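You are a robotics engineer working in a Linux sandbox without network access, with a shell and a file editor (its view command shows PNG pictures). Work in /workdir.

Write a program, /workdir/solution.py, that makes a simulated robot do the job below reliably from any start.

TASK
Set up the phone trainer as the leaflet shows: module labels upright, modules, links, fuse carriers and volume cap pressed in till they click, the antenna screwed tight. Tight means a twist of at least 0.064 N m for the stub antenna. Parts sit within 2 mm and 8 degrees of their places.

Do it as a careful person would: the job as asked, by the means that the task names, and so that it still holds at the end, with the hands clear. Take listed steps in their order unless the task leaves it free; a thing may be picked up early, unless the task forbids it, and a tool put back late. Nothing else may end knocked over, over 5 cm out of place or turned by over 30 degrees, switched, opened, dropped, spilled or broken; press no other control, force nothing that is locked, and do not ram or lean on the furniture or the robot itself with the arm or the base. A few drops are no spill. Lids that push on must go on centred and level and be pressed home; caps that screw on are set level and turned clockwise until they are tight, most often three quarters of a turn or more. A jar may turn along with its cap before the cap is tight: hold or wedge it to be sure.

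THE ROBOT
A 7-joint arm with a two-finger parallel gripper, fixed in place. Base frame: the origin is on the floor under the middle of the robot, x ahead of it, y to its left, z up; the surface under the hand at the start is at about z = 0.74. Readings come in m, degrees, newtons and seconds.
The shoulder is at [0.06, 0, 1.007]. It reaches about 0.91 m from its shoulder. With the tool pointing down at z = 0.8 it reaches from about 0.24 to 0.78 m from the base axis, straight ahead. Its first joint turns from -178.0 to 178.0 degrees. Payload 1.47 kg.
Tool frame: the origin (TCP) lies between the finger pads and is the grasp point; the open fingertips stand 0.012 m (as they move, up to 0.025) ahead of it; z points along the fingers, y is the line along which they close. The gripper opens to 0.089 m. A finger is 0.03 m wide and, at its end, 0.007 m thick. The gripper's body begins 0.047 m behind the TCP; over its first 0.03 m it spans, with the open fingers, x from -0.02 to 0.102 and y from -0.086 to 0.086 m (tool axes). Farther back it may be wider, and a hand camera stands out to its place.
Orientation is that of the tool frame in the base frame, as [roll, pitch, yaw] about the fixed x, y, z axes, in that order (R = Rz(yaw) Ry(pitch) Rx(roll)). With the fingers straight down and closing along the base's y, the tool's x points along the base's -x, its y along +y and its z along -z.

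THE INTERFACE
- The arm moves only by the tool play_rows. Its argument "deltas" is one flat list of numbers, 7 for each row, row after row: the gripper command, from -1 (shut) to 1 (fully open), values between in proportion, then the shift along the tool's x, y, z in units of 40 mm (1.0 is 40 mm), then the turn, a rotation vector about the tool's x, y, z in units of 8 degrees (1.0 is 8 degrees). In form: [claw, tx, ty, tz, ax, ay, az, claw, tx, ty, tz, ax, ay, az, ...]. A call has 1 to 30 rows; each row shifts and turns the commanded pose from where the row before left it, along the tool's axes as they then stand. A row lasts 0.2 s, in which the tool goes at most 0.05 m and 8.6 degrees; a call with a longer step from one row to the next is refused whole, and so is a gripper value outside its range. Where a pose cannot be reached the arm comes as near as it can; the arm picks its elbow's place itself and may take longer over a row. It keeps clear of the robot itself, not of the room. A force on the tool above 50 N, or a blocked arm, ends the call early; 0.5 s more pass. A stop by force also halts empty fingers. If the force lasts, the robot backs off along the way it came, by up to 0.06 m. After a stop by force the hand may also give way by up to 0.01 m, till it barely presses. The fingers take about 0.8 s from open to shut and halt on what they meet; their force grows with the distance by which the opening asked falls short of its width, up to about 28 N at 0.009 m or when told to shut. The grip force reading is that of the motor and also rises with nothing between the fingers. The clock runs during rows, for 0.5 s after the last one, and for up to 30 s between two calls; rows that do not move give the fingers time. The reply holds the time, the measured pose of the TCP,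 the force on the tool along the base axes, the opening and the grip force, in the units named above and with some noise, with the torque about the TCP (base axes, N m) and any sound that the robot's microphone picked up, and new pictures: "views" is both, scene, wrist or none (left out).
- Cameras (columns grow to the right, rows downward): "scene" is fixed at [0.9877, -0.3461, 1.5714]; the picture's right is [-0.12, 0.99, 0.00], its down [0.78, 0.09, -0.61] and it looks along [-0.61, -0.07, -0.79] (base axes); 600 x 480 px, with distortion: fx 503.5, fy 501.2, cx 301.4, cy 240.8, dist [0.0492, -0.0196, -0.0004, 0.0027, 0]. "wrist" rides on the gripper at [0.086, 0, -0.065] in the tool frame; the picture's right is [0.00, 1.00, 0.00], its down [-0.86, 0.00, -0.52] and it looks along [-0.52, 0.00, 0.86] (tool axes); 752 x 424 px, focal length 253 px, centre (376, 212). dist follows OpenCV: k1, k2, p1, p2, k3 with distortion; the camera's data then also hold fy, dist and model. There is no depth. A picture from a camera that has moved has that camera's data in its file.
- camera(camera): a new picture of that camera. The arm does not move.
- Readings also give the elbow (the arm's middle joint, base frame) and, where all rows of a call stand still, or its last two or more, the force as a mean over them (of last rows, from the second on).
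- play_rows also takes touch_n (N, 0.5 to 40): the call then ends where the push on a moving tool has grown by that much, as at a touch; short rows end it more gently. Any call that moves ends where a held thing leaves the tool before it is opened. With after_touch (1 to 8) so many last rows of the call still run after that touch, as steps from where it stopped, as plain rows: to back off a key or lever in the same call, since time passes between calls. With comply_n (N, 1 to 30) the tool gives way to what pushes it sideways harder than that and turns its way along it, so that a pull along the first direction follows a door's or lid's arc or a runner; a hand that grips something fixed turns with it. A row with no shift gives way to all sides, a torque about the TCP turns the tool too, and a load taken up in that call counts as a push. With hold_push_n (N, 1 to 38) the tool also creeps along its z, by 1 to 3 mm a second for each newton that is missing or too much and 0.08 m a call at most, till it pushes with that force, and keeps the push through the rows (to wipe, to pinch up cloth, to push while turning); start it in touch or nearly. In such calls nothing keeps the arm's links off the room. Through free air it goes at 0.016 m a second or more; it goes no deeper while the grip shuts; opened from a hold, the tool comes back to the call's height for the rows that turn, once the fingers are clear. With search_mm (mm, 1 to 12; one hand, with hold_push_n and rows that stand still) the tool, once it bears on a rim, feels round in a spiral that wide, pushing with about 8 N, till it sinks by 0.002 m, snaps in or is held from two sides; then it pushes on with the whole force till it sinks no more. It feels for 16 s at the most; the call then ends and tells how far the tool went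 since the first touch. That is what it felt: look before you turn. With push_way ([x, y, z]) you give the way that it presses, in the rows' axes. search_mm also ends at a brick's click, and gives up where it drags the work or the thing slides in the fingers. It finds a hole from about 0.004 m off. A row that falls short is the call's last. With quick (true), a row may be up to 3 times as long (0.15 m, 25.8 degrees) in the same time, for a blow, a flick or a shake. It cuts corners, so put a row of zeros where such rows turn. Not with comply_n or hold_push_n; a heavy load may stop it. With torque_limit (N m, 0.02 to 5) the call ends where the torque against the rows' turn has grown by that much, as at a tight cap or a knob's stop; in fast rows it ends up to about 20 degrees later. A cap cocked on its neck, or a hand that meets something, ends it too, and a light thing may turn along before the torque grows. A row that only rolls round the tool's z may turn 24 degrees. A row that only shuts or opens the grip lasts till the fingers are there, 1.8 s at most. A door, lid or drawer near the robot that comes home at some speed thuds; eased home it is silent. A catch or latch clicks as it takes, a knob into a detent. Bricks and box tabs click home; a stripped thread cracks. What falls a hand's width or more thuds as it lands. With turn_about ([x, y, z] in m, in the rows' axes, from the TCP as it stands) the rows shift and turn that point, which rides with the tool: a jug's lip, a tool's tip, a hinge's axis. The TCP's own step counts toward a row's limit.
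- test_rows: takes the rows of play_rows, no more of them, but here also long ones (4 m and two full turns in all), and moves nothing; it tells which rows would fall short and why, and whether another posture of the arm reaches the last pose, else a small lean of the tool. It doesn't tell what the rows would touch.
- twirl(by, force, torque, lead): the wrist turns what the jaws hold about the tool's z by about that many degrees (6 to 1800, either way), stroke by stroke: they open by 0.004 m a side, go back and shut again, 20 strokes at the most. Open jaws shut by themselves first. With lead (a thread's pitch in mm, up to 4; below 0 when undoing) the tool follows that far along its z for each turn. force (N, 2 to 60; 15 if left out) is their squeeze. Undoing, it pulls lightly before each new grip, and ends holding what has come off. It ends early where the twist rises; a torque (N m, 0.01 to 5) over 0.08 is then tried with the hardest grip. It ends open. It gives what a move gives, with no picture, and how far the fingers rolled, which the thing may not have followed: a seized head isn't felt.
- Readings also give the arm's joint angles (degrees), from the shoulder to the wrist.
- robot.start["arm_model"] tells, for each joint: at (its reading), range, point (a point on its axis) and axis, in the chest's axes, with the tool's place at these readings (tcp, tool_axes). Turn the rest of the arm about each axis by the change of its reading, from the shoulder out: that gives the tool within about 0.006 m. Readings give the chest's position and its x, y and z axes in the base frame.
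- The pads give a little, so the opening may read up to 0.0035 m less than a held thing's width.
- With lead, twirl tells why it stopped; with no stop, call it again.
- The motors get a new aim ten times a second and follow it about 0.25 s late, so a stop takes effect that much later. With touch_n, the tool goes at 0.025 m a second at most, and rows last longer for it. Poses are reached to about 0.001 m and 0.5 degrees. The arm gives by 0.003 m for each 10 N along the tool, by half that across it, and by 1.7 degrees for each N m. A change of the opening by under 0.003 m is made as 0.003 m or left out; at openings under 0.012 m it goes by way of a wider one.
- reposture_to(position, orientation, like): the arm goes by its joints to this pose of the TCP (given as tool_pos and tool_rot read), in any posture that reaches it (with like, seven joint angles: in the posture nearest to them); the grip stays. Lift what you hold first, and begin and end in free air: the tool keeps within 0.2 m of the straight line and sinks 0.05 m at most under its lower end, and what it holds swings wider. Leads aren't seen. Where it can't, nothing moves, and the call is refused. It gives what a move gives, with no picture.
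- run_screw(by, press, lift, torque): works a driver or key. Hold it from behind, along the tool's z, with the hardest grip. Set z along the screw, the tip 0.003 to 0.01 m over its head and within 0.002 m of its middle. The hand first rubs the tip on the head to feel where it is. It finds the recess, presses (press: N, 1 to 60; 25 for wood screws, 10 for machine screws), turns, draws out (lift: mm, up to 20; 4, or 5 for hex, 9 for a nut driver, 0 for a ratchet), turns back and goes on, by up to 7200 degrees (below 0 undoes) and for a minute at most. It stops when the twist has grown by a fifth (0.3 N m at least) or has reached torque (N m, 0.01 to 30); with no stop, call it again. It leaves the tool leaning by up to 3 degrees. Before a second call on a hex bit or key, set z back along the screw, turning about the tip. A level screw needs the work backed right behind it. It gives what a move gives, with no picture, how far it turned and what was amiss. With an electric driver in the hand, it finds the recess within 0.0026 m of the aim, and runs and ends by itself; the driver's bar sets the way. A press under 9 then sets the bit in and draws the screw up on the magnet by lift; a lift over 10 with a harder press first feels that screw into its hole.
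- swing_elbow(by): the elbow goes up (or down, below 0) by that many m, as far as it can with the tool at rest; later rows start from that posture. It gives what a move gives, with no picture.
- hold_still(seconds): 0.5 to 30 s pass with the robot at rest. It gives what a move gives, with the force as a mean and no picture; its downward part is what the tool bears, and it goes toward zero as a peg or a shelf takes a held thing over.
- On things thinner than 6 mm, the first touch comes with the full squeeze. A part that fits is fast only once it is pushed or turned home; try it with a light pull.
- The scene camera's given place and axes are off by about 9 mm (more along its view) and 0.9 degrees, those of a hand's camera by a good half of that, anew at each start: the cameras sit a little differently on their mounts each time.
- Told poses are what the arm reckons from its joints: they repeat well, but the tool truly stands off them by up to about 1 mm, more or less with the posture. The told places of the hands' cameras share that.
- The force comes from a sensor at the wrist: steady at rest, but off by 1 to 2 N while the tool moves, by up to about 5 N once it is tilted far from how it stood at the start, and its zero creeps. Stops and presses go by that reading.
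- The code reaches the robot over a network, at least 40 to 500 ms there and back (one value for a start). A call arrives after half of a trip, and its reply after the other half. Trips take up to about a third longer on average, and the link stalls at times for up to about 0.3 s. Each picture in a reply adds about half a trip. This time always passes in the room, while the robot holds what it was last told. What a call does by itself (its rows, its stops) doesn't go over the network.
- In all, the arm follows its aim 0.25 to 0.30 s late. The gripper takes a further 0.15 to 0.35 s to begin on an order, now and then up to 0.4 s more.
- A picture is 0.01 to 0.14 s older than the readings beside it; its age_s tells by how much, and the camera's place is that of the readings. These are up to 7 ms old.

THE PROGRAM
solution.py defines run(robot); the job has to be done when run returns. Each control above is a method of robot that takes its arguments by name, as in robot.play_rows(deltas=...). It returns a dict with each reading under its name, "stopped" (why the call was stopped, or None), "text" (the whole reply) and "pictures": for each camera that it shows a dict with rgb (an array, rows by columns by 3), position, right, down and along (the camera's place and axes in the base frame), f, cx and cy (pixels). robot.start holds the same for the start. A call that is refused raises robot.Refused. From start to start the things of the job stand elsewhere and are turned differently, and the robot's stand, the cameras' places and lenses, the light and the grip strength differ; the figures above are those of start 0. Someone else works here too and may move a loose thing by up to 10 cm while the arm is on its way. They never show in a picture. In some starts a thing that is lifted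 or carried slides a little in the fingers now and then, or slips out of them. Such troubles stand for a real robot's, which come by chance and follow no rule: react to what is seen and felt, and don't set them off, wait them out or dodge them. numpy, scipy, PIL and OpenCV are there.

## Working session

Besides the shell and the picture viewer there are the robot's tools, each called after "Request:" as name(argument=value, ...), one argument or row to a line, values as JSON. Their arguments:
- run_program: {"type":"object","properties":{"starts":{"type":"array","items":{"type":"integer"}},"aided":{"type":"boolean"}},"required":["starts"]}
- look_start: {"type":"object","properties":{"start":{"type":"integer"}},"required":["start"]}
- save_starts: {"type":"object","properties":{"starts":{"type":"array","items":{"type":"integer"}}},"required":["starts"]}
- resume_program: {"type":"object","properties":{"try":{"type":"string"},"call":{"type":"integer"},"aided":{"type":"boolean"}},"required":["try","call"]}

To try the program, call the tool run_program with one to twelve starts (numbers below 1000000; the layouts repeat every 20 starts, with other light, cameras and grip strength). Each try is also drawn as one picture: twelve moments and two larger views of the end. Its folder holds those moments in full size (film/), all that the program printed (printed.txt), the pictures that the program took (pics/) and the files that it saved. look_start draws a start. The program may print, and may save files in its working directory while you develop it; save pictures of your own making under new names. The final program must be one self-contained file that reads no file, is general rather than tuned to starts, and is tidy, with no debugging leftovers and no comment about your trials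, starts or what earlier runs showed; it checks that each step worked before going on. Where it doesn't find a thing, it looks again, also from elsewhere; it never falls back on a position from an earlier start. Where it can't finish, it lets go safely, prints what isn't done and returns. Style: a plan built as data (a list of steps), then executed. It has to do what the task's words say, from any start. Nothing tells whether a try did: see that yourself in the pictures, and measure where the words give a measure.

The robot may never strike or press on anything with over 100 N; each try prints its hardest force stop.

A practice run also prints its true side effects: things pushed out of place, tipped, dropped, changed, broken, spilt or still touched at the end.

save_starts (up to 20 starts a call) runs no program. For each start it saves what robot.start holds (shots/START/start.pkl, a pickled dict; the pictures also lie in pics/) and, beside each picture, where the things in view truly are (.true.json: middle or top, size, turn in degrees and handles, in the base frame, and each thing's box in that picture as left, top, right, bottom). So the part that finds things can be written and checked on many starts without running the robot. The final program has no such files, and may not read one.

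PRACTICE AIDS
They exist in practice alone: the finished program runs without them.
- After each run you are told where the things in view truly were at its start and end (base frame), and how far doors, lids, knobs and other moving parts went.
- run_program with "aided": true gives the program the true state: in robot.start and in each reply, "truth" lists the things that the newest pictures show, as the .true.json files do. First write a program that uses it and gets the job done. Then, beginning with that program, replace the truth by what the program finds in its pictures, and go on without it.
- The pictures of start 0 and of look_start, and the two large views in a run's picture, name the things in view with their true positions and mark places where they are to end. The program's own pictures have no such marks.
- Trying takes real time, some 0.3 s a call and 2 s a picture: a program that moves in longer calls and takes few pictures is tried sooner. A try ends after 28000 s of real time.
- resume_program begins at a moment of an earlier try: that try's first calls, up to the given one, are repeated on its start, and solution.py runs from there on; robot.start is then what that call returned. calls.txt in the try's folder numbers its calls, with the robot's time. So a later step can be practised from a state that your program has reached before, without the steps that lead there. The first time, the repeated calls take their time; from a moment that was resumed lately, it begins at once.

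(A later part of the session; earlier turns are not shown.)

```bash
cd /workdir; cat src/d_parts.py src/d_tumbled.py src/e_chain.py src/f_arm.py
```

```text
def find_leaflet(view, panel):
    """The pose of the leaflet's face, which leans back behind the panel, or None."""
    found = []
    for away in np.arange(0.1, 0.27, 0.008):
        for yaw in range(-12, 13, 3):
            foot = panel @ level((0, away, -PANEL_HEIGHT), yaw)
            face = foot @ turn("x", 90 - LEAFLET_LEAN) @ shift(0, LEAFLET_FACE[1] / 2, 0)
            found += scan(view, face, (0.12, 0), 0.004, sides(*LEAFLET_FACE, 1), [0])
    if not found:
        return None
    face = max(found, key=lambda place: place[0])[1]
    face, support = fit_shape([view], LEAFLET, face, (0.01, 0.01, 0.001, 0.5, 0.2, 2), (4, 3, 2), frame=panel)
    return face if support > 0.4 else None


# ---------------------------------------------------------------- the parts

HUES = {"red": 357, "orange": 20, "yellow": 46, "green": 148, "teal": 182, "blue": 217, "purple": 260}


class Part:
    """A part with its pose, how well that fitted the picture, and whether it leans on something."""

    def __init__(self, kind, colour, pose, support=1.0, propped=False):
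        self.kind, self.colour, self.pose, self.support = kind, colour, pose, support
        self.propped, self.seen_close = propped, False

    @property
    def trust(self):
        """Which of two sightings to believe: a close one first, and a marked part before the plain fuse carrier."""
        return self.support + self.seen_close - 0.15 * (self.colour == "grey")

    @property
    def certainty(self):
        """A propped pose is free to fit any edges, so its support counts for less."""
        return self.support - 0.08 * self.propped

    @property
    def plausible(self):
        return self.support > (0.62 if self.model.repeat else 0.5)

    @property
    def model(self):
        return KINDS[self.kind]

    @property
    def middle(self):
        return apply(self.pose, self.model.top / 2 * UP)

    @property
    def points(self):
        return apply(self.pose, WHOLE_SHAPES[self.kind].points)

    def blockers(self):
        return [(hull, self.pose) for hull in self.model.shape.hulls]


def colour_of(view, model, pose):
    """The name of a part's colour; None if it is only a shade of what lies round it."""
    lower, upper = model.shape.solids[-1]
    outward = unit(np.cross(np.roll(lower, -1, 0) - lower, upper - lower))
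    facing = np.sum(outward * unit(apply(inverse(pose), view.eye) - lower), 1) > 0.25
    walls = view.tones(apply(pose, np.vstack([(lower + share * (upper - lower))[facing] for share in (0.3, 0.5, 0.7)])))
    top = view.tones(apply(pose, upper * (0.78, 0.78, 1)))
    around = view.colours(view.project(apply(pose, circle(0.032, -model.foot)))) / view.white
    if len(top) < 10:
        return None
    light = np.percentile(around.mean(1), 70)
    medians = np.float32([[np.median(tones, 0) for tones in (top, around)]])
    (hue, tint, bright), (_, backdrop, _) = cv2.cvtColor(medians, cv2.COLOR_RGB2HSV)[0]
    if tint > 0.28 and tint * bright > 0.15 * light:
        return min(HUES, key=lambda name: abs((HUES[name] - hue + 180) % 360 - 180))
    if model is KINDS["module"]:
        return "white" if bright > 0.8 * light else None
    shade = np.median(walls) if len(walls) >= 12 else bright / 2
    if not model.repeat or shade * bright < 0.24 * light ** 2:
        return "black"
    return "grey" if tint < np.clip(backdrop - 0.03, 0.05, 0.11) else None


def brass_spots(view, frame, spans):
    """Places in a plane where a patch of brass about as big as the antenna's nut shows."""
    cell = 0.001
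    xs, ys = (np.arange(-span, span, cell) for span in spans)
    rgb, inside = view.plan_view(frame, xs, ys)
    hue, saturation, value = cv2.split(cv2.cvtColor(np.float32(rgb / view.white), cv2.COLOR_RGB2HSV))
    brass = inside & (hue > 28) & (hue < 70) & (saturation > 0.3) & (saturation * value > 0.08)
    joined = cv2.morphologyEx(brass.astype(np.uint8), cv2.MORPH_CLOSE, np.ones((9, 9)))
    stats = cv2.connectedComponentsWithStats(joined)[2][1:]
    return [frame @ shift(xs[0] + (x + width / 2) * cell, ys[0] + (y + height / 2) * cell, 0)
            for x, y, width, height, area in stats if area > 15 and 10 < max(width, height) < 32]


def stands_dark(view, pose):
    """Whether the picture is dark all along the antenna's rod."""
    rod = view.tones(apply(pose, np.linspace(0.018, 0.046, 8)[:, None] * UP))
    return len(rod) > 4 and np.median(rod) < 0.3


def fit_standing(view, model, pose):
    starts = [pose @ shift(x, 0, 0) for x in ((0, -0.002, 0.002, -0.004, 0.004) if model.repeat == 180 else (0,))]
    return best_fit(view, model.shape, starts, (0.003, 0.003, 0.0004, 0.7, 0.7, 4 if model.repeat else 0.01))


def settle(view, kind, pose):
    """A standing part, fitted to the picture from a near pose; None if it is not there."""
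    model = KINDS[kind]
    pose, support = fit_standing(view, model, pose)
    colour = colour_of(view, model, pose) if support > 0.4 else None
    if colour is None or kind == "antenna" and not stands_dark(view, pose):
        return None
    if model.repeat == 180 and (kind == "link") == (colour == "grey"):
        kind = "fuse carrier" if colour == "grey" else "link"
        pose, support = fit_shape([view], KINDS[kind].shape, pose, (0.001, 0.001, 0.0004, 0.7, 0.7, 2), (1.5, 1.5))
    return Part(kind, colour if model.repeat else "black", pose, support)


def find_parts(view, ground, spans, kinds=KINDS):
    """The parts that stand on a frame's plane, within spans of its origin."""
    parts, known = [], list(view.blockers)
    for kind in kinds:
        model = KINDS[kind]
        if model.pattern is None:
            groups = [[raised(spot @ shift(x, y, 0), -0.005) for x in (-0.005, 0, 0.005) for y in (-0.005, 0, 0.005)]
                      for spot in brass_spots(view, raised(ground, 0.005), spans)]
        else:
            yaws = range(-model.repeat // 2, model.repeat // 2, 6) if model.repeat else [0]
            found = scan(view, raised(ground, model.foot + model.top), spans, 0.001, model.pattern, yaws)
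            groups = [[raised(top, -model.top)] for merit, top in found if merit > 0.68]
        for group in groups:
            fits = [settle(view, kind, pose) for pose in group if view.sees(apply(pose, [model.top * UP]))[0]]
            fits = [part for part in fits if part]
            if fits:
                parts.append(max(fits, key=lambda part: part.support))
                view.blockers = view.blockers + parts[-1].blockers()
    view.blockers = known
    return parts


# ---------------------------------------------------------------- parts that have fallen

LIKELY, SURE = 0.58, 0.64


def contrast(colours, others):
    change = np.log((colours + 5) / (others + 5))
    return np.hypot(change.mean(-1), TINT_GAIN * change.std(-1))


def silhouette(view, bodies):
    """The pixels that some bodies (hull, pose) cover, with a narrow border."""
    mask = np.zeros(view.rgb.shape[:2], np.uint8)
    for hull, pose in bodies:
        cv2.fillConvexPoly(mask, cv2.convexHull(np.int32(view.project(apply(pose, hull.points)).clip(-9999, 9999))), 1)
    return cv2.dilate(mask, np.ones((5, 5))) > 0


def colour_map(view, colour):
    """How much each pixel looks like a patch of a colour that belongs to none of the known things."""
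    levels = np.clip(view.rgb * 160 / view.white, 0, 255).astype(np.uint8)
    panel = silhouette(view, [body for body in view.blockers if body[0] is PANEL_BODY])
    known = silhouette(view, [body for body in view.blockers if body[0] is not PANEL_BODY])
    near, backdrop = np.float32(cv2.medianBlur(levels, 7)), np.float32(levels)
    for region in (panel, ~panel):
        bare = region & ~known
        if bare.any():
            middle = bare & (np.hypot(*(np.indices(bare.shape).T - view.centre[::-1]).T) < 110)
            usual = np.uint8(np.median(levels[middle if middle.sum() > 1000 else bare], 0))
            backdrop[region] = cv2.medianBlur(np.where(bare[..., None], levels, usual), 121)[region]
    hue, tint, bright = cv2.split(cv2.cvtColor(near, cv2.COLOR_RGB2HSV))
    bright = bright / (backdrop.mean(2) + 1)
    if colour in HUES:
        fitting = (np.abs((hue - HUES[colour] + 180) % 360 - 180) < 20) & (tint > 0.28)
    else:
        fitting = {"black": (bright < 0.55) & (tint < 0.3), "grey": (bright > 0.42) & (tint < 0.16),
                   "white": np.where(bright > 0.6, tint < 0.16, (bright < 0.35) & (tint < 0.3))}[colour]
    return np.float32((fitting & ~known) * np.tanh(contrast(near, backdrop) / 0.3))


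def patches(view, likeness, size):
    """The patches in a colour map that are about size pixels wide and have a sharp border, as (merit, pixel)."""
    merit = cv2.GaussianBlur(likeness, (0, 0), size / 4) - 0.7 * cv2.GaussianBlur(likeness, (0, 0), size)
    peaks = np.argwhere((merit == cv2.dilate(merit, np.ones((int(size),) * 2))) & (merit > 0.1))
    spokes, found = np.arange(1.1 * size)[:, None, None] * circle(1.0, 0.0)[:, :2], []
    for y, x in peaks:
        rays = view.colours(spokes + (x, y))
        inside = np.median(rays[:int(0.2 * size)], (0, 1))
        border = np.minimum(contrast(rays[3:], rays[:-3]).max(0), 1.5 * contrast(inside, np.median(rays[-7:], 0)))
        found.append((merit[y, x] * np.tanh(np.percentile(border, 20) / 0.25), np.array([x, y])))
    return [patch for patch in found if patch[0] > 0.08]


def ground_under(point, panel):
    """The point of the panel's face or of the mat that lies under a point."""
    on_panel = np.all(np.abs(apply(inverse(panel), point)[:2]) < np.array(PANEL_FACE) / 2)
    return np.r_[point[:2], panel[2, 3] - (0 if on_panel else PANEL_HEIGHT)]


def rests_of(kind):
    """The turns at which a part can rest on a level top, from upright to upside down."""
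    tipped = [turn("x", tilt) @ turn("z", roll)
              for tilt in KINDS[kind].tilts for roll in range(0, 360, 90 if tilt > 45 else 180)]
    return [np.eye(4), *tipped, turn("x", 180)]


def rested(kind, rotation, place):
    """The pose of a part that is turned so and rests on a place, under its middle."""
    part = Part(kind, None, rotation)
    return shift(*(place - (*part.middle[:2], part.points[:, 2].min()))) @ rotation


class Search:
    """Looks for a fallen part by the edges and the colour that several views show, clear of the known bodies."""

    NEAR = np.arange(-0.0045, 0.0046, 0.0015)

    def __init__(self, views, kind, colour, panel, bodies):
        self.views, self.kind, self.colour, self.panel, self.bodies = views, kind, colour, panel, bodies
        self.model, self.shape = KINDS[kind], WHOLE_SHAPES[kind]
        self.reach = max(*self.model.sides, self.model.top) / 2 + 0.003
        self.inner = 0.75 * self.shape.hulls[-1].points[::9] + 0.125 * self.model.top * UP
        self.fields = [cv2.GaussianBlur(np.dstack(edge_field(view.rgb)[1]), (0, 0), 1.5) for view in views]
        self.likenesses = [colour_map(view, colour) for view in views]

    def round(self, place, thorough):
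        """The fits round a place, the best first: at the patches of colour and, if thorough, all about it."""
        def merit(part):
            return part.certainty - max(1.5 * np.linalg.norm((part.middle - place)[:2]) - 0.08, 0)

        middles, tried, parts = self.patch_middles(place)[:8], [], []
        if thorough:
            steps = sorted(itertools.product((-1, 0, 1), repeat=2), key=np.linalg.norm)
            middles += [ground_under(place + 1.7 * self.reach * np.r_[step, 0], self.panel) + 0.012 * UP for step in steps]
        for middle in middles:
            if all(np.abs(middle - other).max() > 0.6 * self.reach for other in tried):
                tried.append(middle)
                parts += filter(None, [self.at(middle)])
            if parts and merit(parts[-1]) > SURE:
                break
        return sorted(parts, key=merit, reverse=True)

    def patch_middles(self, place):
        """The points at which the views agree on a patch of the part's colour, the likeliest first."""
        width, found = 0.036 if self.kind == "module" else 0.02, []
        blurred = [cv2.GaussianBlur(likeness, (0, 0), 10) for likeness in self.likenesses]
        for view, likeness in zip(self.views, self.likenesses):
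            for merit, pixel in patches(view, likeness, width * view.focal[0] / (view.eye[2] - self.panel[2, 3] + 0.03)):
                line = [view.on_plane(pixel, self.panel[2, 3] + height) for height in np.arange(-0.025, 0.05, 0.003)]
                line = np.array([point for point in line if point[2] > ground_under(point, self.panel)[2] + 0.004])
                shares = np.mean([cv2.remap(image, np.float32(other.project(line[None])), None, cv2.INTER_LINEAR)[0]
                                  for other, image in zip(self.views, blurred)], 0)
                middle = line[shares.argmax()]
                found.append((merit + shares.max() - 4 * np.linalg.norm((middle - place)[:2]), middle))
        return [middle for merit, middle in sorted(found, key=lambda patch: -patch[0]) if merit > 0]

    def at(self, middle):
        """The best fit near a point, at rest or propped on something; or None."""
        model, yaws = self.model, [turn("z", yaw) for yaw in range(0, 360, 15)]
        if sum(view.sees(middle[None])[0] for view in self.views) < 2:
            return None
        ground = ground_under(middle, self.panel)
        resting = [rested(self.kind, yaw @ rest, ground) for rest in rests_of(self.kind) for yaw in yaws]
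        askew = [shift(*middle) @ yaw @ turn("x", tilt) @ turn("z", roll) @ shift(0, 0, -model.top / 2)
                 for yaw in yaws for tilt in range(0, 181, 30) for roll in range(0, (tilt % 180 and model.repeat) or 1, 45)]
        parts = self.fits(resting, (0,), (0.004, 0.004, 0.0005, 0.3, 0.3, 10), propped=False)
        parts += self.fits(askew, (-0.006, 0, 0.006), (0.004, 0.004, 0.004, 10, 10, 10), propped=True)
        note("fallen", *(max(p.support for p in parts if p.propped == k) for k in (0, 1)), apply(inverse(self.panel), middle) * 1e3)
        return max(filter(self.possible, parts), key=lambda part: part.certainty, default=None)

    def possible(self, part):
        inner = apply(part.pose, self.inner)
        return (part.certainty > 0.45 and sum(view.sees(part.middle[None])[0] for view in self.views) > 1
                and all(hull.gap(apply(inverse(pose), inner)).min() > -0.001 for hull, pose in self.bodies))

    def fits(self, poses, heights, spread, propped):
        """The parts that result from fitting the most promising of many poses."""
        for steps, count in ((np.linspace(-self.reach, self.reach, 15), 50), (self.NEAR, 14)):
            offsets = np.array(list(itertools.product(steps, steps, heights)))
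            starts = sorted((self.rated(pose, offsets) for pose in poses), key=lambda start: -start[0])
            poses = [pose for _, pose in starts[:count]]
        fits = (fit_shape(self.views, self.shape, pose, spread, (4, 3, 2, 1.5), np.eye(4)) for pose in poses)
        return [Part(self.kind, self.colour, *fit, propped) for fit in fits]

    def rated(self, pose, offsets):
        """The merit of the best of some shifts of a pose, and the shifted pose."""
        merit, middle = np.zeros(len(offsets)), pose[:3, 3]
        for view, field, likeness in zip(self.views, self.fields, self.likenesses):
            points, tangents = (values[::2] for values in self.shape.edges(apply(inverse(pose), view.eye))[:2])
            pixels, inner = view.project(apply(pose, points)), view.project(apply(pose, self.inner))
            ny, nx = unit(view.project(apply(pose, points + 0.0005 * tangents)) - pixels).T
            moves = (view.project(middle + offsets) - view.project(middle))[:, None]
            edges, colours = (cv2.remap(image, np.float32(spots + moves), None, cv2.INTER_LINEAR)
                              for image, spots in ((field, pixels), (likeness, inner)))
            merit += (edges * np.c_[nx * nx, -2 * nx * ny, ny * ny]).sum(2).mean(1) + 0.3 * colours.mean(1)
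        return merit.max(), shift(*offsets[merit.argmax()]) @ pose
# ---------------------------------------------------------------- the arm

class Chain:
    """The arm's joints and links, to choose postures that keep clear of the leaflet."""

    SWINGS = (0, 20, -20, 40, -40, 60, -60, 75, 90)

    def __init__(self, start):
        model = start["arm_model"]
        chest = pose_of(np.transpose(start["chest axes"]), start["chest position"])
        self.zero, self.limits = np.array(model["at"]), np.array(model["range"])
        self.points, self.axes = apply(chest, model["point"]), unit(np.array(model["axis"]) @ chest[:3, :3].T)
        self.tool = chest @ pose_of(np.transpose(model["tool_axes"]), model["tcp"])
        self.shoulder = self.points[1]
        self.hand = [*finger_boxes(0.06)[-2:], np.array([(-0.02, 0.102), (-0.086, 0.086), (-0.09, -0.047)])]
        self.obstacle = None

    def forward(self, joints):
        """The tool's pose, and each joint's point and axis."""
        pose, points, axes = np.eye(4), [], []
        for point, axis, change in zip(self.points, self.axes, np.radians(joints - self.zero)):
            points.append(apply(pose, point))
            axes.append(pose[:3, :3] @ axis)
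            rotation = cv2.Rodrigues(axis * change)[0]
            pose = pose @ pose_of(rotation, point - rotation @ point)
        return pose @ self.tool, np.array(points), np.array(axes)

    def solve(self, pose, seed):
        """Joint angles for a pose, near the seed and with its swing (the third joint); or None."""
        joints = np.array(seed, float)
        for _ in range(40):
            now, points, axes = self.forward(joints)
            miss = np.r_[pose[:3, 3] - now[:3, 3], 0.3 * cv2.Rodrigues(pose[:3, :3] @ now[:3, :3].T)[0].ravel()]
            if np.linalg.norm(miss) < 0.0003:
                joints = (joints + 180) % 360 - 180
                free = np.all((joints > self.limits[:, 0] + 5) & (joints < self.limits[:, 1] - 5))
                return joints if free and joints[3] > 36 and joints[5] > 16 else None
            slopes = np.vstack([np.cross(axes, now[:3, 3] - points).T, 0.3 * axes.T])
            slopes[:, 2] = 0
            change = slopes.T @ np.linalg.solve(slopes @ slopes.T + 1e-4 * np.eye(6), miss)
            joints += np.degrees(change / max(1, np.abs(change).max() / 0.35))
        return None

    def room(self, joints):
        """How far the arm and the open hand keep from the obstacle."""
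        if self.obstacle is None:
            return np.inf
        tool, points, axes = self.forward(joints)
        elbow, wrist, ahead = points[3], points[4], tool[:3, 2]
        forearm = wrist - 0.17 * axes[4]
        links = [(points[1], points[2] - 0.06 * axes[2], 0.05), (wrist, points[6] - 0.07 * ahead, 0.045),
                 (points[6] - 0.1 * ahead, tool[:3, 3] - 0.09 * ahead, 0.05), (forearm, wrist, 0.045)]
        for side in (-1, 1):
            links += [(elbow + side * 0.045 * axes[3], forearm, 0.046), (elbow + side * 0.045 * axes[3], elbow, 0.05),
                      (forearm, wrist + side * 0.05 * axes[5], 0.042)]
        gaps = [box_gap(apply(inverse(tool), self.obstacle), limits) for limits in self.hand]
        for start, end, radius in links:
            share = np.clip((self.obstacle - start) @ (end - start) / np.sum((end - start) ** 2), 0, 1)
            gaps.append(np.linalg.norm(self.obstacle - start - share[:, None] * (end - start), axis=1).min() - radius)
        return min(gaps)

    def posture(self, *poses):
        """The joint angles for the first pose whose swing suits all the poses best, and the room it leaves."""
        toward = np.degrees(np.arctan2(*(poses[0][:3, 3] - self.shoulder)[1::-1]))
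        roll = (toward - yaw_of(poses[0] @ turn("z", 90)) - 90 + 180) % 360 - 180
        seeds = {0: (toward, 45, 0, 75, 0, 45, roll)}
        best = (-np.inf, None, -np.inf)
        for swing in self.SWINGS:
            seed = np.array(seeds[min(seeds, key=lambda known: abs(known - swing))], float)
            seed[2] = swing
            first = self.solve(poses[0], seed)
            if first is None:
                continue
            seeds[swing] = first
            solved = [first] + [self.solve(pose, first) for pose in poses[1:]]
            if all(joints is not None for joints in solved):
                room = min(self.room(joints) for joints in solved)
                best = max(best, (min(room, 0.06) - 0.0001 * abs(swing), first, room), key=lambda option: option[0])
                if room > 0.06:
                    break
        return best[1:]


class Arm:
    """Moves the tool and keeps the newest readings."""

    def __init__(self, robot):
        self.robot, self.chain = robot, Chain(robot.start)
        self.opening, self.clicks, self.picture = MAX_OPENING, 0, None
        self.read(robot.start)
        self.aim, self.free_force = self.pose, self.force

    def read(self, reply):
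        self.pose = pose_of(Rotation.from_euler("xyz", reply["tool_rot"], degrees=True).as_matrix(), reply["tool_pos"])
        self.joints = np.array(reply["joint angles"], float)
        self.force = np.array(reply.get("mean force", reply["force"]), float)
        self.moment = np.array(reply["moment"], float)
        self.width, self.stopped, self.text = reply["grip_width"], reply["stopped"], reply["text"]
        self.picture = reply.get("pictures", {}).get("wrist")
        self.clicks += any("heard" in line and ("snap" in line or "click" in line) for line in self.text.splitlines())
        if self.stopped:
            self.aim = self.pose
        if "left the tool" in self.text:
            raise Trouble("it has slipped out of the fingers")

    def move(self, *poses, still=0, step=0.04, loaded=False, look=False, **options):
        """Goes straight from pose to pose, then rests for some rows. True if nothing stopped it.

        Under load the tool lags its aim, so the rows then go on from the aim.
        """
        if not loaded:
            self.aim = self.pose
        changes = []
        for pose in poses:
            start = self.aim
            count = int(max(distance(start, pose) / step, angle(start, pose) / 8)) + 1
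            for share in np.arange(1, count + 1) / count:
                following = between(start, pose, share)
                changes.append(six_of(inverse(self.aim) @ following))
                self.aim = following
        claw = float(np.clip(2 * self.opening / MAX_OPENING - 1, -1, 1))
        rows = [(claw, *change[:3] / 0.04, *np.degrees(change[3:]) / 8) for change in changes + [np.zeros(6)] * still]
        for first in range(0, len(rows), 30):
            views = "wrist" if look and first + 30 >= len(rows) else "none"
            self.read(self.robot.play_rows(deltas=np.ravel(rows[first:first + 30]).tolist(), views=views, **options))
            if "out of reach" in self.text:
                raise Trouble("the arm falls short of a pose")
            if self.stopped:
                return False
        return True

    def set_opening(self, opening, look=False):
        self.opening = opening
        self.move(still=3, look=look)

    def snapshot(self):
        """The hand camera's picture from where the tool is."""
        if self.picture is None:
            self.move(still=1, look=True)
        return self.picture

    def lowest(self, pose, load):
        """The height of the lowest point of the hand and of what it carries (points in the tool's frame)."""
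        return apply(pose, np.vstack([corners_of(hand_boxes(self.width)), load]))[:, 2].min()

    def route(self, goal, posture, floor, load):
        """Legs (pose, joints) to a goal: up, across above the floor (if need be in an arch), and down."""
        chain, ends = self.chain, [(self.pose, self.joints), (goal, posture)]
        need = min(0.03, chain.room(self.joints), chain.room(posture)) - 0.003

        def lifted(pose, joints, height):
            higher = raised(pose, height - self.lowest(pose, load))
            solved = chain.solve(higher, joints) if higher[2, 3] > pose[2, 3] else None
            return (pose, joints) if solved is None else (higher, solved)

        def free(start, end):
            return all(self.lowest(chain.forward(joints)[0], load) > floor and chain.room(joints) > need
                       for joints in np.linspace(start, end, 24))

        for arch in (0, 15, 30, 45):
            up, over = ends
            for height in floor + np.array([0.002, 0.015, 0.03, 0.06, 0.1, 0.15, 0.2, 0.25, 0.3]):
                up, over = lifted(*up, height), lifted(*over, height)
                top = (up[1] + over[1]) / 2 - arch * np.eye(7)[1]
                if free(up[1], top) and free(top, over[1]):
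                    return [up, *[(chain.forward(top)[0], top)] * bool(arch), over, ends[1]]
        raise Trouble("there is no free way for the arm")

    def travel(self, goal, posture, floor, load):
        """Goes to a goal in free air and ends in the given posture's swing."""
        for pose, joints in self.route(goal, posture, floor, load):
            if distance(pose, self.pose) < 0.003 and angle(pose, self.pose) < 1 and abs(joints[2] - self.joints[2]) < 10:
                continue
            if np.abs(joints - self.joints).max() < 15 and abs(joints[2] - self.joints[2]) < 10:
                self.move(pose)
            else:
                self.reposture(pose, joints)
            if self.stopped:
                raise Trouble(f"the arm was stopped: {self.stopped}")

    def reposture(self, pose, joints, splits=3):
        """Goes to a pose by the joints; a way that is refused as a whole is gone in halves."""
        orientation = Rotation.from_matrix(pose[:3, :3]).as_euler("xyz", degrees=True)
        try:
            self.read(self.robot.reposture_to(position=pose[:3, 3].tolist(), orientation=orientation.tolist(),
                                              like=joints.tolist()))
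        except self.robot.Refused as refusal:
            note("refused", splits, self.joints, joints)
            if not splits:
                raise Trouble(f"the arm refused a move: {refusal}") from None
            middle = (self.joints + joints) / 2
            self.reposture(self.chain.forward(middle)[0], middle, splits - 1)
            if not self.stopped:
                self.reposture(pose, joints, splits - 1)

    def push(self, limit, deepest, rim=np.inf):
        """Presses straight down till a click, a force or a height of the TCP, then relaxes. True at a click.

        While the TCP is higher than rim, a light force ends it. The arm bends
        outward as it pushes, so its aim is drawn inward to match.
        """
        start, clicks, aside = self.pose, self.clicks, np.zeros(3)
        inward = unit((self.chain.shoulder - start[:3, 3]) * (1, 1, 0))
        for depth in np.arange(0.003, 0.06, 0.003):
            bend = max(depth - 0.001 - (start[2, 3] - self.pose[2, 3]), 0)
            self.move(shift(*(aside + 0.42 * bend * inward - depth * UP)) @ start, still=2, loaded=True)
            load, height = self.force - self.free_force, self.pose[2, 3]
            aside += 0.0002 * load * (1, 1, 0)
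            if self.clicks > clicks or self.stopped or height < deepest or load[2] > (LIGHT_PUSH if height > rim else limit):
                break
        self.move(pose_of(start[:3, :3], self.pose[:3, 3]), still=2, step=0.01, loaded=True)
        return self.clicks > clicks
```

```bash
cd /workdir; cat src/g_bench.py src/h_hand.py
```

```text
# ---------------------------------------------------------------- the bench

def hand_pose(x, y, z, yaw, lean):
    """The tool pointing down. At yaw 0 it closes along y, the camera toward x; lean tips the hand away from the camera."""
    return level((x, y, z), yaw) @ turn("x", 180) @ turn("y", lean)


FIRST_LOOKS = [hand_pose(0, 0.04, 0.16, -90, 15), hand_pose(0, 0.03, 0.22, -90, 20), hand_pose(0.03, 0, 0.2, 0, 20)]
CALIBRATION_LOOKS = [hand_pose(0, -0.03, 0.086, -90, 25), hand_pose(0, 0.05, 0.086, -90, -15),
                     hand_pose(-0.03, 0, 0.106, 180, 0), hand_pose(0.03, 0, 0.086, 0, 25)]
SURVEYS = [
    [hand_pose(0.33, 0.02, 0.10, 0, 0), hand_pose(-0.32, 0.078, 0.15, -90, 20)],
    [hand_pose(-0.27, 0.03, 0.11, 0, 5), hand_pose(0.29, 0.095, 0.15, -90, 20)],
    [hand_pose(0.42, 0.1, 0.13, -90, 20), hand_pose(0.22, -0.04, 0.13, -90, 25), hand_pose(0, -0.04, 0.13, -90, 25),
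     hand_pose(-0.22, -0.02, 0.13, -90, 25), hand_pose(-0.42, 0.14, 0.13, -90, 20)],
]
SWEEP = [(0, 0), (0.27, 0), (-0.3, 0), (0.14, -0.1), (-0.14, -0.1), (0.42, 0.1), (-0.42, 0.1)]
FREE_SPOTS = [(0.41, 0.07), (0.41, 0.0), (-0.21, 0.0), (-0.21, 0.08)]
NO_LOAD = np.zeros((0, 3))


class Bench:
    """What is known of the panel, the leaflet and the parts, and the looking that keeps it so."""

    def __init__(self, robot):
        self.robot, self.arm = robot, Arm(robot)
        self.mount, self.white, self.panel, self.leaflet = np.eye(4), np.full(3, 200.0), None, None
        self.loose, self.nests, self.mounted = [], [], {}

    def seat(self, step, panel=None):
        """The pose in which a step's part is to end."""
        return (self.panel if panel is None else panel) @ shift(*step.place, KINDS[step.kind].seat)

    def standing(self):
        return self.loose + [Part(step.kind, step.colour, self.seat(step)) for step in self.mounted]

    def add_loose(self, part):
        """Notes a part that stands upright again, in a nest or on the mat."""
        part.seen_close = True
        self.loose.append(part)
        self.nests = [(kind, nest) for kind, nest in self.nests if distance(nest, part.pose) > 0.01]

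    def free_spots(self):
        """Frames on the mat at which nothing stands."""
        obstacles = self.obstacles()
        spots = apply(self.panel, np.c_[FREE_SPOTS, np.zeros(len(FREE_SPOTS))])
        return [self.ground(spot) for spot in spots if np.linalg.norm((obstacles - spot)[:, :2], axis=1).min() > 0.035]

    def stands_for(self, kind):
        """The free poses in which a kind of part can stand upright, the nearest to the panel first."""
        model = KINDS[kind]
        if not model.foot:
            return [spot @ turn("z", yaw) for spot in self.free_spots() for yaw in range(0, 360, 45)]
        nests = [nest for other, nest in self.nests if KINDS[other].sides[1] >= model.sides[1]]
        nests.sort(key=lambda nest: distance(nest, self.panel))
        return [nest @ turn("z", half) for nest in nests for half in (0, 180)]

    def stands_firm(self, part):
        """Whether a part stands upright on the mat; one with pins needs a nest for that, if any is known."""
        nested = [distance(stand, part.pose) < 0.006 for stand in self.stands_for(part.kind) if part.model.foot]
        on_mat = abs(part.points[:, 2].min() - self.ground(part.middle)[2, 3]) < 0.003
        return tilt_of(part.pose) < 5 and on_mat and (any(nested) or not nested)

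    def floor(self):
        """The height above which the hand and its load pass over everything but the leaflet."""
        return max([self.panel[2, 3] + 0.024] + [part.points[:, 2].max() for part in self.standing()]) + 0.012

    def bodies(self):
        """The known things that a part cannot lie in, as (hull, pose)."""
        nests = [(NEST_BODIES[kind], pose) for kind, pose in self.nests]
        return [(PANEL_BODY, self.panel), *nests, *(body for part in self.standing() for body in part.blockers())]

    def obstacles(self, but=None):
        """Points on the edges of everything that stands up from the panel and the mat."""
        parts = [part for part in self.standing() if part is not but]
        nests = self.nests + [(part.kind, part.pose) for part in self.loose if part is not but and part.model.foot]
        return np.vstack([apply(self.panel, PANEL_RIM), *(part.points for part in parts),
                          *(apply(pose, NEST_BODIES[kind].points) for kind, pose in nests)])

    def go(self, goal, *then, load=NO_LOAD):
        """Travels to a pose, in a posture that also suits the poses that are to follow."""
        chain = self.arm.chain
        posture, room = chain.posture(*then, goal)
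        if room < LEAST_ROOM:
            raise Trouble("a place is out of the arm's reach")
        posture = chain.solve(goal, posture)
        self.arm.travel(goal, posture, self.floor(), load)

    def view(self, but=None):
        """The hand camera's view, with the fingers and the known things as what may hide others."""
        view = View(self.arm.snapshot(), self.mount, self.white)
        view.blockers = [(box(*limits), self.arm.pose) for limits in finger_boxes(self.arm.width)]
        view.blockers += [(PANEL_BODY, self.panel), (LEAFLET_BODY, self.leaflet)]
        view.blockers += [blocker for part in self.standing() if part is not but for blocker in part.blockers()]
        return view

    def open_up(self):
        """Finds the panel and the leaflet, calibrates the hand camera and looks for the parts."""
        self.find_furniture()
        behind = inverse(self.panel) @ self.leaflet
        if not any(self.calibrate_camera(span) for span in (0.07, 0.14, 0.14)):
            raise Trouble("the hand camera cannot be calibrated")
        self.place_leaflet(self.panel @ behind)
        for looks in SURVEYS[:2]:
            if len(self.loose) < len(PLAN):
                self.survey(looks)

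    def calibrate_camera(self, span):
        """Measures the panel, the hand camera's mount and the colour of white together. True if they fit."""
        self.panel, view = self.look_for_panel(span, np.arange(-0.021, 0.022, 0.007))
        views = [view]
        for look in CALIBRATION_LOOKS:
            self.go(self.panel @ look)
            views.append(self.view())
        sightings = [find_sockets(view, self.panel, 0.025) for view in views]
        if sum(len(points) >= 12 for points, _ in sightings) < 4:
            return False
        mount, panel, miss = calibrate(views, sightings, self.panel)
        note("calibrated", six_of(mount) * 1e3, panel[:3, 3] * 1e3, yaw_of(panel), miss, [len(p) for p, _ in sightings])
        if miss > 0.3:
            return False
        face = views[0].colours(views[0].project(apply(panel, SOCKETS + (0, 0.01, 0))))
        self.mount, self.panel, self.white = mount, panel, np.median(face, 0) / PANEL_TINT
        return True

    def find_furniture(self):
        """The panel and the leaflet, roughly, from the scene camera; the hand rises out of the way between looks."""
        picture = self.robot.start["pictures"]["scene"]
        for _ in range(3):
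            view = View(picture)
            panel = find_panel(view, view.on_plane(view.centre, TABLE_HEIGHT), 0.6, [TABLE_HEIGHT + PANEL_HEIGHT])
            for half_turn in (0, 180) if panel is not None else ():
                self.panel = panel @ turn("z", half_turn)
                leaflet = find_leaflet(view, self.panel)
                if leaflet is not None:
                    return self.place_leaflet(leaflet)
            self.arm.move(raised(self.arm.pose, 0.08))
            picture = self.robot.camera(camera="scene")["pictures"]["scene"]
        raise Trouble("the panel and its leaflet are not in sight")

    def place_leaflet(self, pose):
        xs, ys = (np.linspace(-size / 2, size / 2, count) for size, count in zip(LEAFLET_FACE, (36, 14)))
        self.leaflet, self.arm.chain.obstacle = pose, apply(pose, [(x, y, 0) for x in xs for y in ys])

    def look_for_panel(self, span, heights, load=NO_LOAD):
        """Looks at the whole panel from above; gives its pose and the view in which it was found."""
        for look in FIRST_LOOKS:
            self.go(self.panel @ look, load=load)
            view = self.view()
            view.blockers = view.blockers[:6]
            found = find_panel(view, self.panel[:3, 3], span, self.panel[2, 3] + heights)
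            if found is not None:
                return min((found, found @ turn("z", 180)), key=lambda pose: angle(pose, self.panel)), view
        raise Trouble("the hand camera does not find the panel")

    def check_panel(self, load):
        """Finds the panel anew; if it has been moved, so has all that stands on its mat."""
        found, _ = self.look_for_panel(0.14, np.zeros(1), load)
        found[2, 3] = self.panel[2, 3]
        note("checked", six_of(inverse(self.panel) @ found) * 1e3)
        if distance(found, self.panel) > 0.002 or angle(found, self.panel) > 0.7:
            moved, self.panel = found @ inverse(self.panel), found
            self.nests = [(kind, moved @ nest) for kind, nest in self.nests]
            for part in self.loose:
                part.pose = moved @ part.pose

    def track_panel(self, view):
        """The panel's pose as this view shows it, or None if it is no longer where it was."""
        view.blockers = [blocker for blocker in view.blockers if blocker[0] is not PANEL_BODY]
        anchors = find_sockets(view, self.panel, 0.002)
        panel, support = fit_shape([view], PANEL, self.panel, (0.002, 0.002, 0.0007, 0.15, 0.15, 0.5), (4, 2, 1.5), anchors=anchors)
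        note("panel", six_of(inverse(self.panel) @ panel) * 1e3, round(support, 2), len(anchors[0]))
        if support < 0.45 and view.sees(apply(self.panel, PANEL.marks[0][0])).sum() > 12 and len(anchors[0]) < 8:
            return None
        self.panel = level((*panel[:2, 3], self.panel[2, 3]), yaw_of(panel))
        return panel

    def ground(self, position):
        """A frame on the mat, turned like the panel."""
        return level((*position[:2], self.panel[2, 3] - PANEL_HEIGHT), yaw_of(self.panel))

    def survey(self, looks):
        """Looks for loose parts from some poses and notes those that are new."""
        for look in looks:
            try:
                self.go(self.panel @ look)
            except Trouble:
                continue
            known, self.loose = self.loose, []
            view = self.view()
            middle = view.on_plane(view.centre, self.panel[2, 3])
            found = find_parts(view, self.ground(middle), (0.22, 0.2))
            for part in sorted(known + found, key=lambda part: -part.trust):
                clear = PANEL_BODY.gap(apply(inverse(self.panel), part.pose[:3, 3])) > 0.01
                if clear and part.plausible and all(distance(part.pose, other.pose) > 0.015 for other in self.loose):
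                    self.loose.append(part)
            note("survey", *(f"{p.colour} {p.kind[:4]} {(inverse(self.panel) @ p.pose)[:2, 3] * 1e3} {p.support:.2f};" for p in self.loose))

    def views_of(self, point):
        """Views of a place on the panel or the mat, from three of the sides that the hand can take."""
        inward = unit((self.arm.chain.shoulder - point) * (1, 1, 0))
        height, views = self.floor() - self.panel[2, 3] + 0.05, []
        for back, yaw in itertools.product((0, 0.05, 0.1), (-90, 0, 180, 90, -45, -135)):
            x, y, _ = apply(inverse(self.panel), point + back * inward)
            if len(views) < 3:
                with contextlib.suppress(Trouble):
                    self.go(self.panel @ hand_pose(x, y, height, yaw, 12))
                    views.append(self.view())
        return views

    def find_fallen(self, kind, colour, near):
        """Looks for a part that may lie any way, first round a place and then everywhere."""
        sweep = apply(self.panel, np.c_[SWEEP, np.zeros(len(SWEEP))])
        self.arm.set_opening(MAX_OPENING)
        for place in [near, *sorted(sweep, key=lambda place: np.linalg.norm(place - near))]:
            search = Search(self.views_of(place), kind, colour, self.panel, self.bodies())
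            for part in search.round(place, thorough=place is near)[:2]:
                if np.linalg.norm((part.middle - place)[:2]) > 0.03 or part.certainty < SURE:
                    closer = Search(self.views_of(part.middle), kind, colour, self.panel, self.bodies())
                    part = closer.at(part.middle) or part
                if part.certainty > LIKELY:
                    note("found", part.support, part.propped, (inverse(self.panel) @ part.pose)[:3, 3] * 1e3, part.pose[2, :3])
                    return part
        raise Trouble("it is not to be found")
# ---------------------------------------------------------------- holding a part

# pose: the tool's in the part's frame; width: the part's between the fingers.
Grip = namedtuple("Grip", "pose width cost")


class Hand:
    """Grips a part, keeps track of it in the fingers, carries it and sets it down.

    held is the part's pose in the tool's frame, gape the opening with which it
    was taken, and astray the point near which a part lies in an unknown pose.
    """

    def __init__(self, bench):
        self.bench, self.arm = bench, bench.arm
        self.part, self.held, self.gape, self.astray = None, None, MAX_OPENING, None

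    def room(self, part, tool, openings, gap=0.002):
        """How freely the arm takes a pose at a part; below 0 the hand, shut or open, comes within gap of another thing."""
        points = apply(inverse(tool), self.bench.obstacles(but=part))
        boxes = np.vstack([hand_boxes(opening) for opening in openings])
        over_panel = PANEL_BODY.gap(apply(inverse(self.bench.panel) @ tool, corners_of(boxes))).min()
        if over_panel < 0.0005 or any(box_gap(points, limits) < gap for limits in boxes):
            return -1.0
        return self.arm.chain.posture(tool, raised(tool, 0.07))[1]

    def suits(self, pose):
        """Whether the held part can be set down at a pose as it is gripped."""
        tool, openings = self.tool_for(pose), (self.arm.width, self.gape)
        return self.arm.lowest(tool, NO_LOAD) > pose[2, 3] and self.room(None, tool, openings, 0.0002) >= LEAST_ROOM

    def tool_for(self, pose):
        return pose @ inverse(self.held)

    def load(self):
        """The held part's outermost points, in the tool's frame."""
        return NO_LOAD if self.part is None else apply(self.held, WHOLE_SHAPES[self.part.kind].points)

    def hover(self, tool, least=0.0):
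        """Brings the hand over a pose, with all of it and its load above everything that stands and a least height."""
        height = max(self.bench.floor() + 0.003, least) - self.arm.lowest(tool, self.load())
        self.bench.go(raised(tool, height), tool, load=self.load())

    def rise(self):
        """Goes straight up till the hand and its load are above everything that stands."""
        arm = self.arm
        height = max(self.bench.floor() + 0.003 - arm.lowest(arm.pose, self.load()), 0.015)
        arm.move(raised(arm.pose, 0.014), raised(arm.pose, height), step=0.02)

    def close_on(self, part, grip):
        """Shuts the fingers on a part and measures how it sits there; False if it is not as wide as the grip has it."""
        arm, bench = self.arm, self.bench
        bench.loose = [other for other in bench.loose if other is not part]
        self.part, self.held, self.gape = part, inverse(arm.pose) @ part.pose, arm.opening
        arm.set_opening(0.0, look=True)
        if arm.width < EMPTY_WIDTH:
            self.release(astray=True)
            raise Trouble("the fingers closed on nothing")
        spread = (0.0007, 0.0007, 0.0001, 0.5, 0.5, 1)
        pose, _ = fit_shape([bench.view()], part.model.shape, part.pose, spread, (3, 2, 1.5), np.eye(4))
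        note("gripped", six_of(inverse(part.pose) @ pose) * 1e3, (inverse(bench.panel) @ pose)[:3, 3] * 1e3, (inverse(arm.pose) @ pose)[:3, 3] * 1e3)
        self.held, self.astray = inverse(arm.pose) @ pose, None
        return -0.004 < arm.width - grip.width < 0.003

    def release(self, astray=False):
        """Opens the fingers as wide as they were before the grip."""
        if astray:
            self.astray = apply(self.arm.pose @ self.held, self.part.model.top / 2 * UP)
        self.part, self.held = None, None
        self.arm.set_opening(self.gape)

    def track_held(self, view):
        """Checks how the part sits in the fingers, and notes it anew if it has slid."""
        arm, shape = self.arm, self.part.model.shape
        if arm.width < EMPTY_WIDTH:
            raise Trouble("it has slipped out of the fingers")
        old = arm.pose @ self.held
        pose, support = best_fit(view, shape, [raised(old, -drop) for drop in np.arange(0, 0.013, 0.002)],
                                 (0.0003, 0.0003, 0.0015, 0.2, 0.2, 0.2))
        middle = arm.pose @ shift(0, 0, fingertip(arm.width) - 0.008)
        swings = [middle @ shift(x, 0, z) @ turn("y", pitch) @ inverse(middle) @ old
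                  for x in (-0.003, 0, 0.003) for z in (0, 0.003, 0.006) for pitch in (-12, -6, 0, 6, 12)]
        swung, better = best_fit(view, shape, swings, (0.0015, 0.0005, 0.0015, 0.3, 3, 0.3), arm.pose)
        note("held", (inverse(old) @ pose)[:3, 3] * 1e3, round(support, 2), "or", six_of(inverse(old) @ swung) * 1e3, round(better, 2), arm.width)
        if better > support + 0.15:
            pose, support = swung, better
        if support < 0.35:
            raise Trouble("it does not sit in the fingers as it should")
        if distance(pose, old) > 0.0012 or angle(pose, old) > 2:
            self.held = inverse(arm.pose) @ pose
        view.blockers += [(hull, pose) for hull in shape.hulls]

    def approach(self, seat):
        """Lowers the held part till its foot is just over its hole, and takes a picture there."""
        if not self.arm.move(self.tool_for(raised(seat, self.part.model.lead + 0.007)), still=2, look=True, touch_n=6):
            raise Trouble("it met something on the way down")

    def set_in(self, seat, force):
        """Lowers the held part's foot into its hole, feeling round for it if need be. True at a click."""
        arm, lead = self.arm, self.part.model.lead
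        clicks, arm.free_force = arm.clicks, arm.force
        home = self.tool_for(seat)
        if arm.move(raised(home, lead + 0.003), raised(home, -0.002), touch_n=5) or arm.clicks > clicks:
            return arm.clicks > clicks
        note("inserted", six_of(inverse(seat) @ arm.pose @ self.held) * 1e3)
        rim = max(home[2, 3] + lead - 0.0035, arm.pose[2, 3] - 0.003)
        if not arm.push(force, home[2, 3] - 0.002, rim) and arm.pose[2, 3] > rim:
            arm.move(still=5, hold_push_n=LIGHT_PUSH, search_mm=4, push_way=(-arm.pose[2, :3]).tolist())
            note("searched", six_of(inverse(seat) @ arm.pose @ self.held) * 1e3)
            if arm.clicks == clicks and arm.pose[2, 3] > rim:
                raise Trouble("it does not go in")
        return arm.clicks > clicks

    def park(self, stand):
        """Stands the held part in an empty nest or on the mat; if it stays short of that, it has to be looked for."""
        arm, bench, part = self.arm, self.bench, self.part
        self.hover(self.tool_for(stand))
        self.track_held(bench.view())
        self.approach(stand)
        self.track_held(bench.view())
        self.set_in(stand, LIGHT_PUSH)
        note("parked", (inverse(stand) @ arm.pose @ self.held)[:3, 3] * 1e3)
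        down = distance(arm.pose @ self.held, stand) < 0.003
        if down:
            bench.add_loose(Part(part.kind, part.colour, stand))
        self.release(astray=not down)
        self.rise()

    def lay(self, tool):
        """Lowers the hand to a pose, or till something touches the mat, and lets go there."""
        self.hover(tool)
        self.arm.move(raised(tool, 0.02), still=2, touch_n=6)
        self.arm.move(raised(tool, -0.001), touch_n=3)
        note("laid", (inverse(tool) @ self.arm.pose)[:3, 3] * 1e3)
        self.release(astray=True)
        self.rise()

    def put_aside(self):
        """Lays the held part on a free spot, however it sits in the fingers."""
        for spot, yaw in itertools.product(self.bench.free_spots(), (-90, 0, 180, 90)):
            tool = spot @ hand_pose(0, 0, fingertip(self.arm.width) + 0.002, yaw, 0)
            if self.room(None, tool, (self.arm.width, self.gape)) >= FAIR_ROOM:
                return self.lay(tool)
        raise Trouble("there is no free spot to put it down")
```

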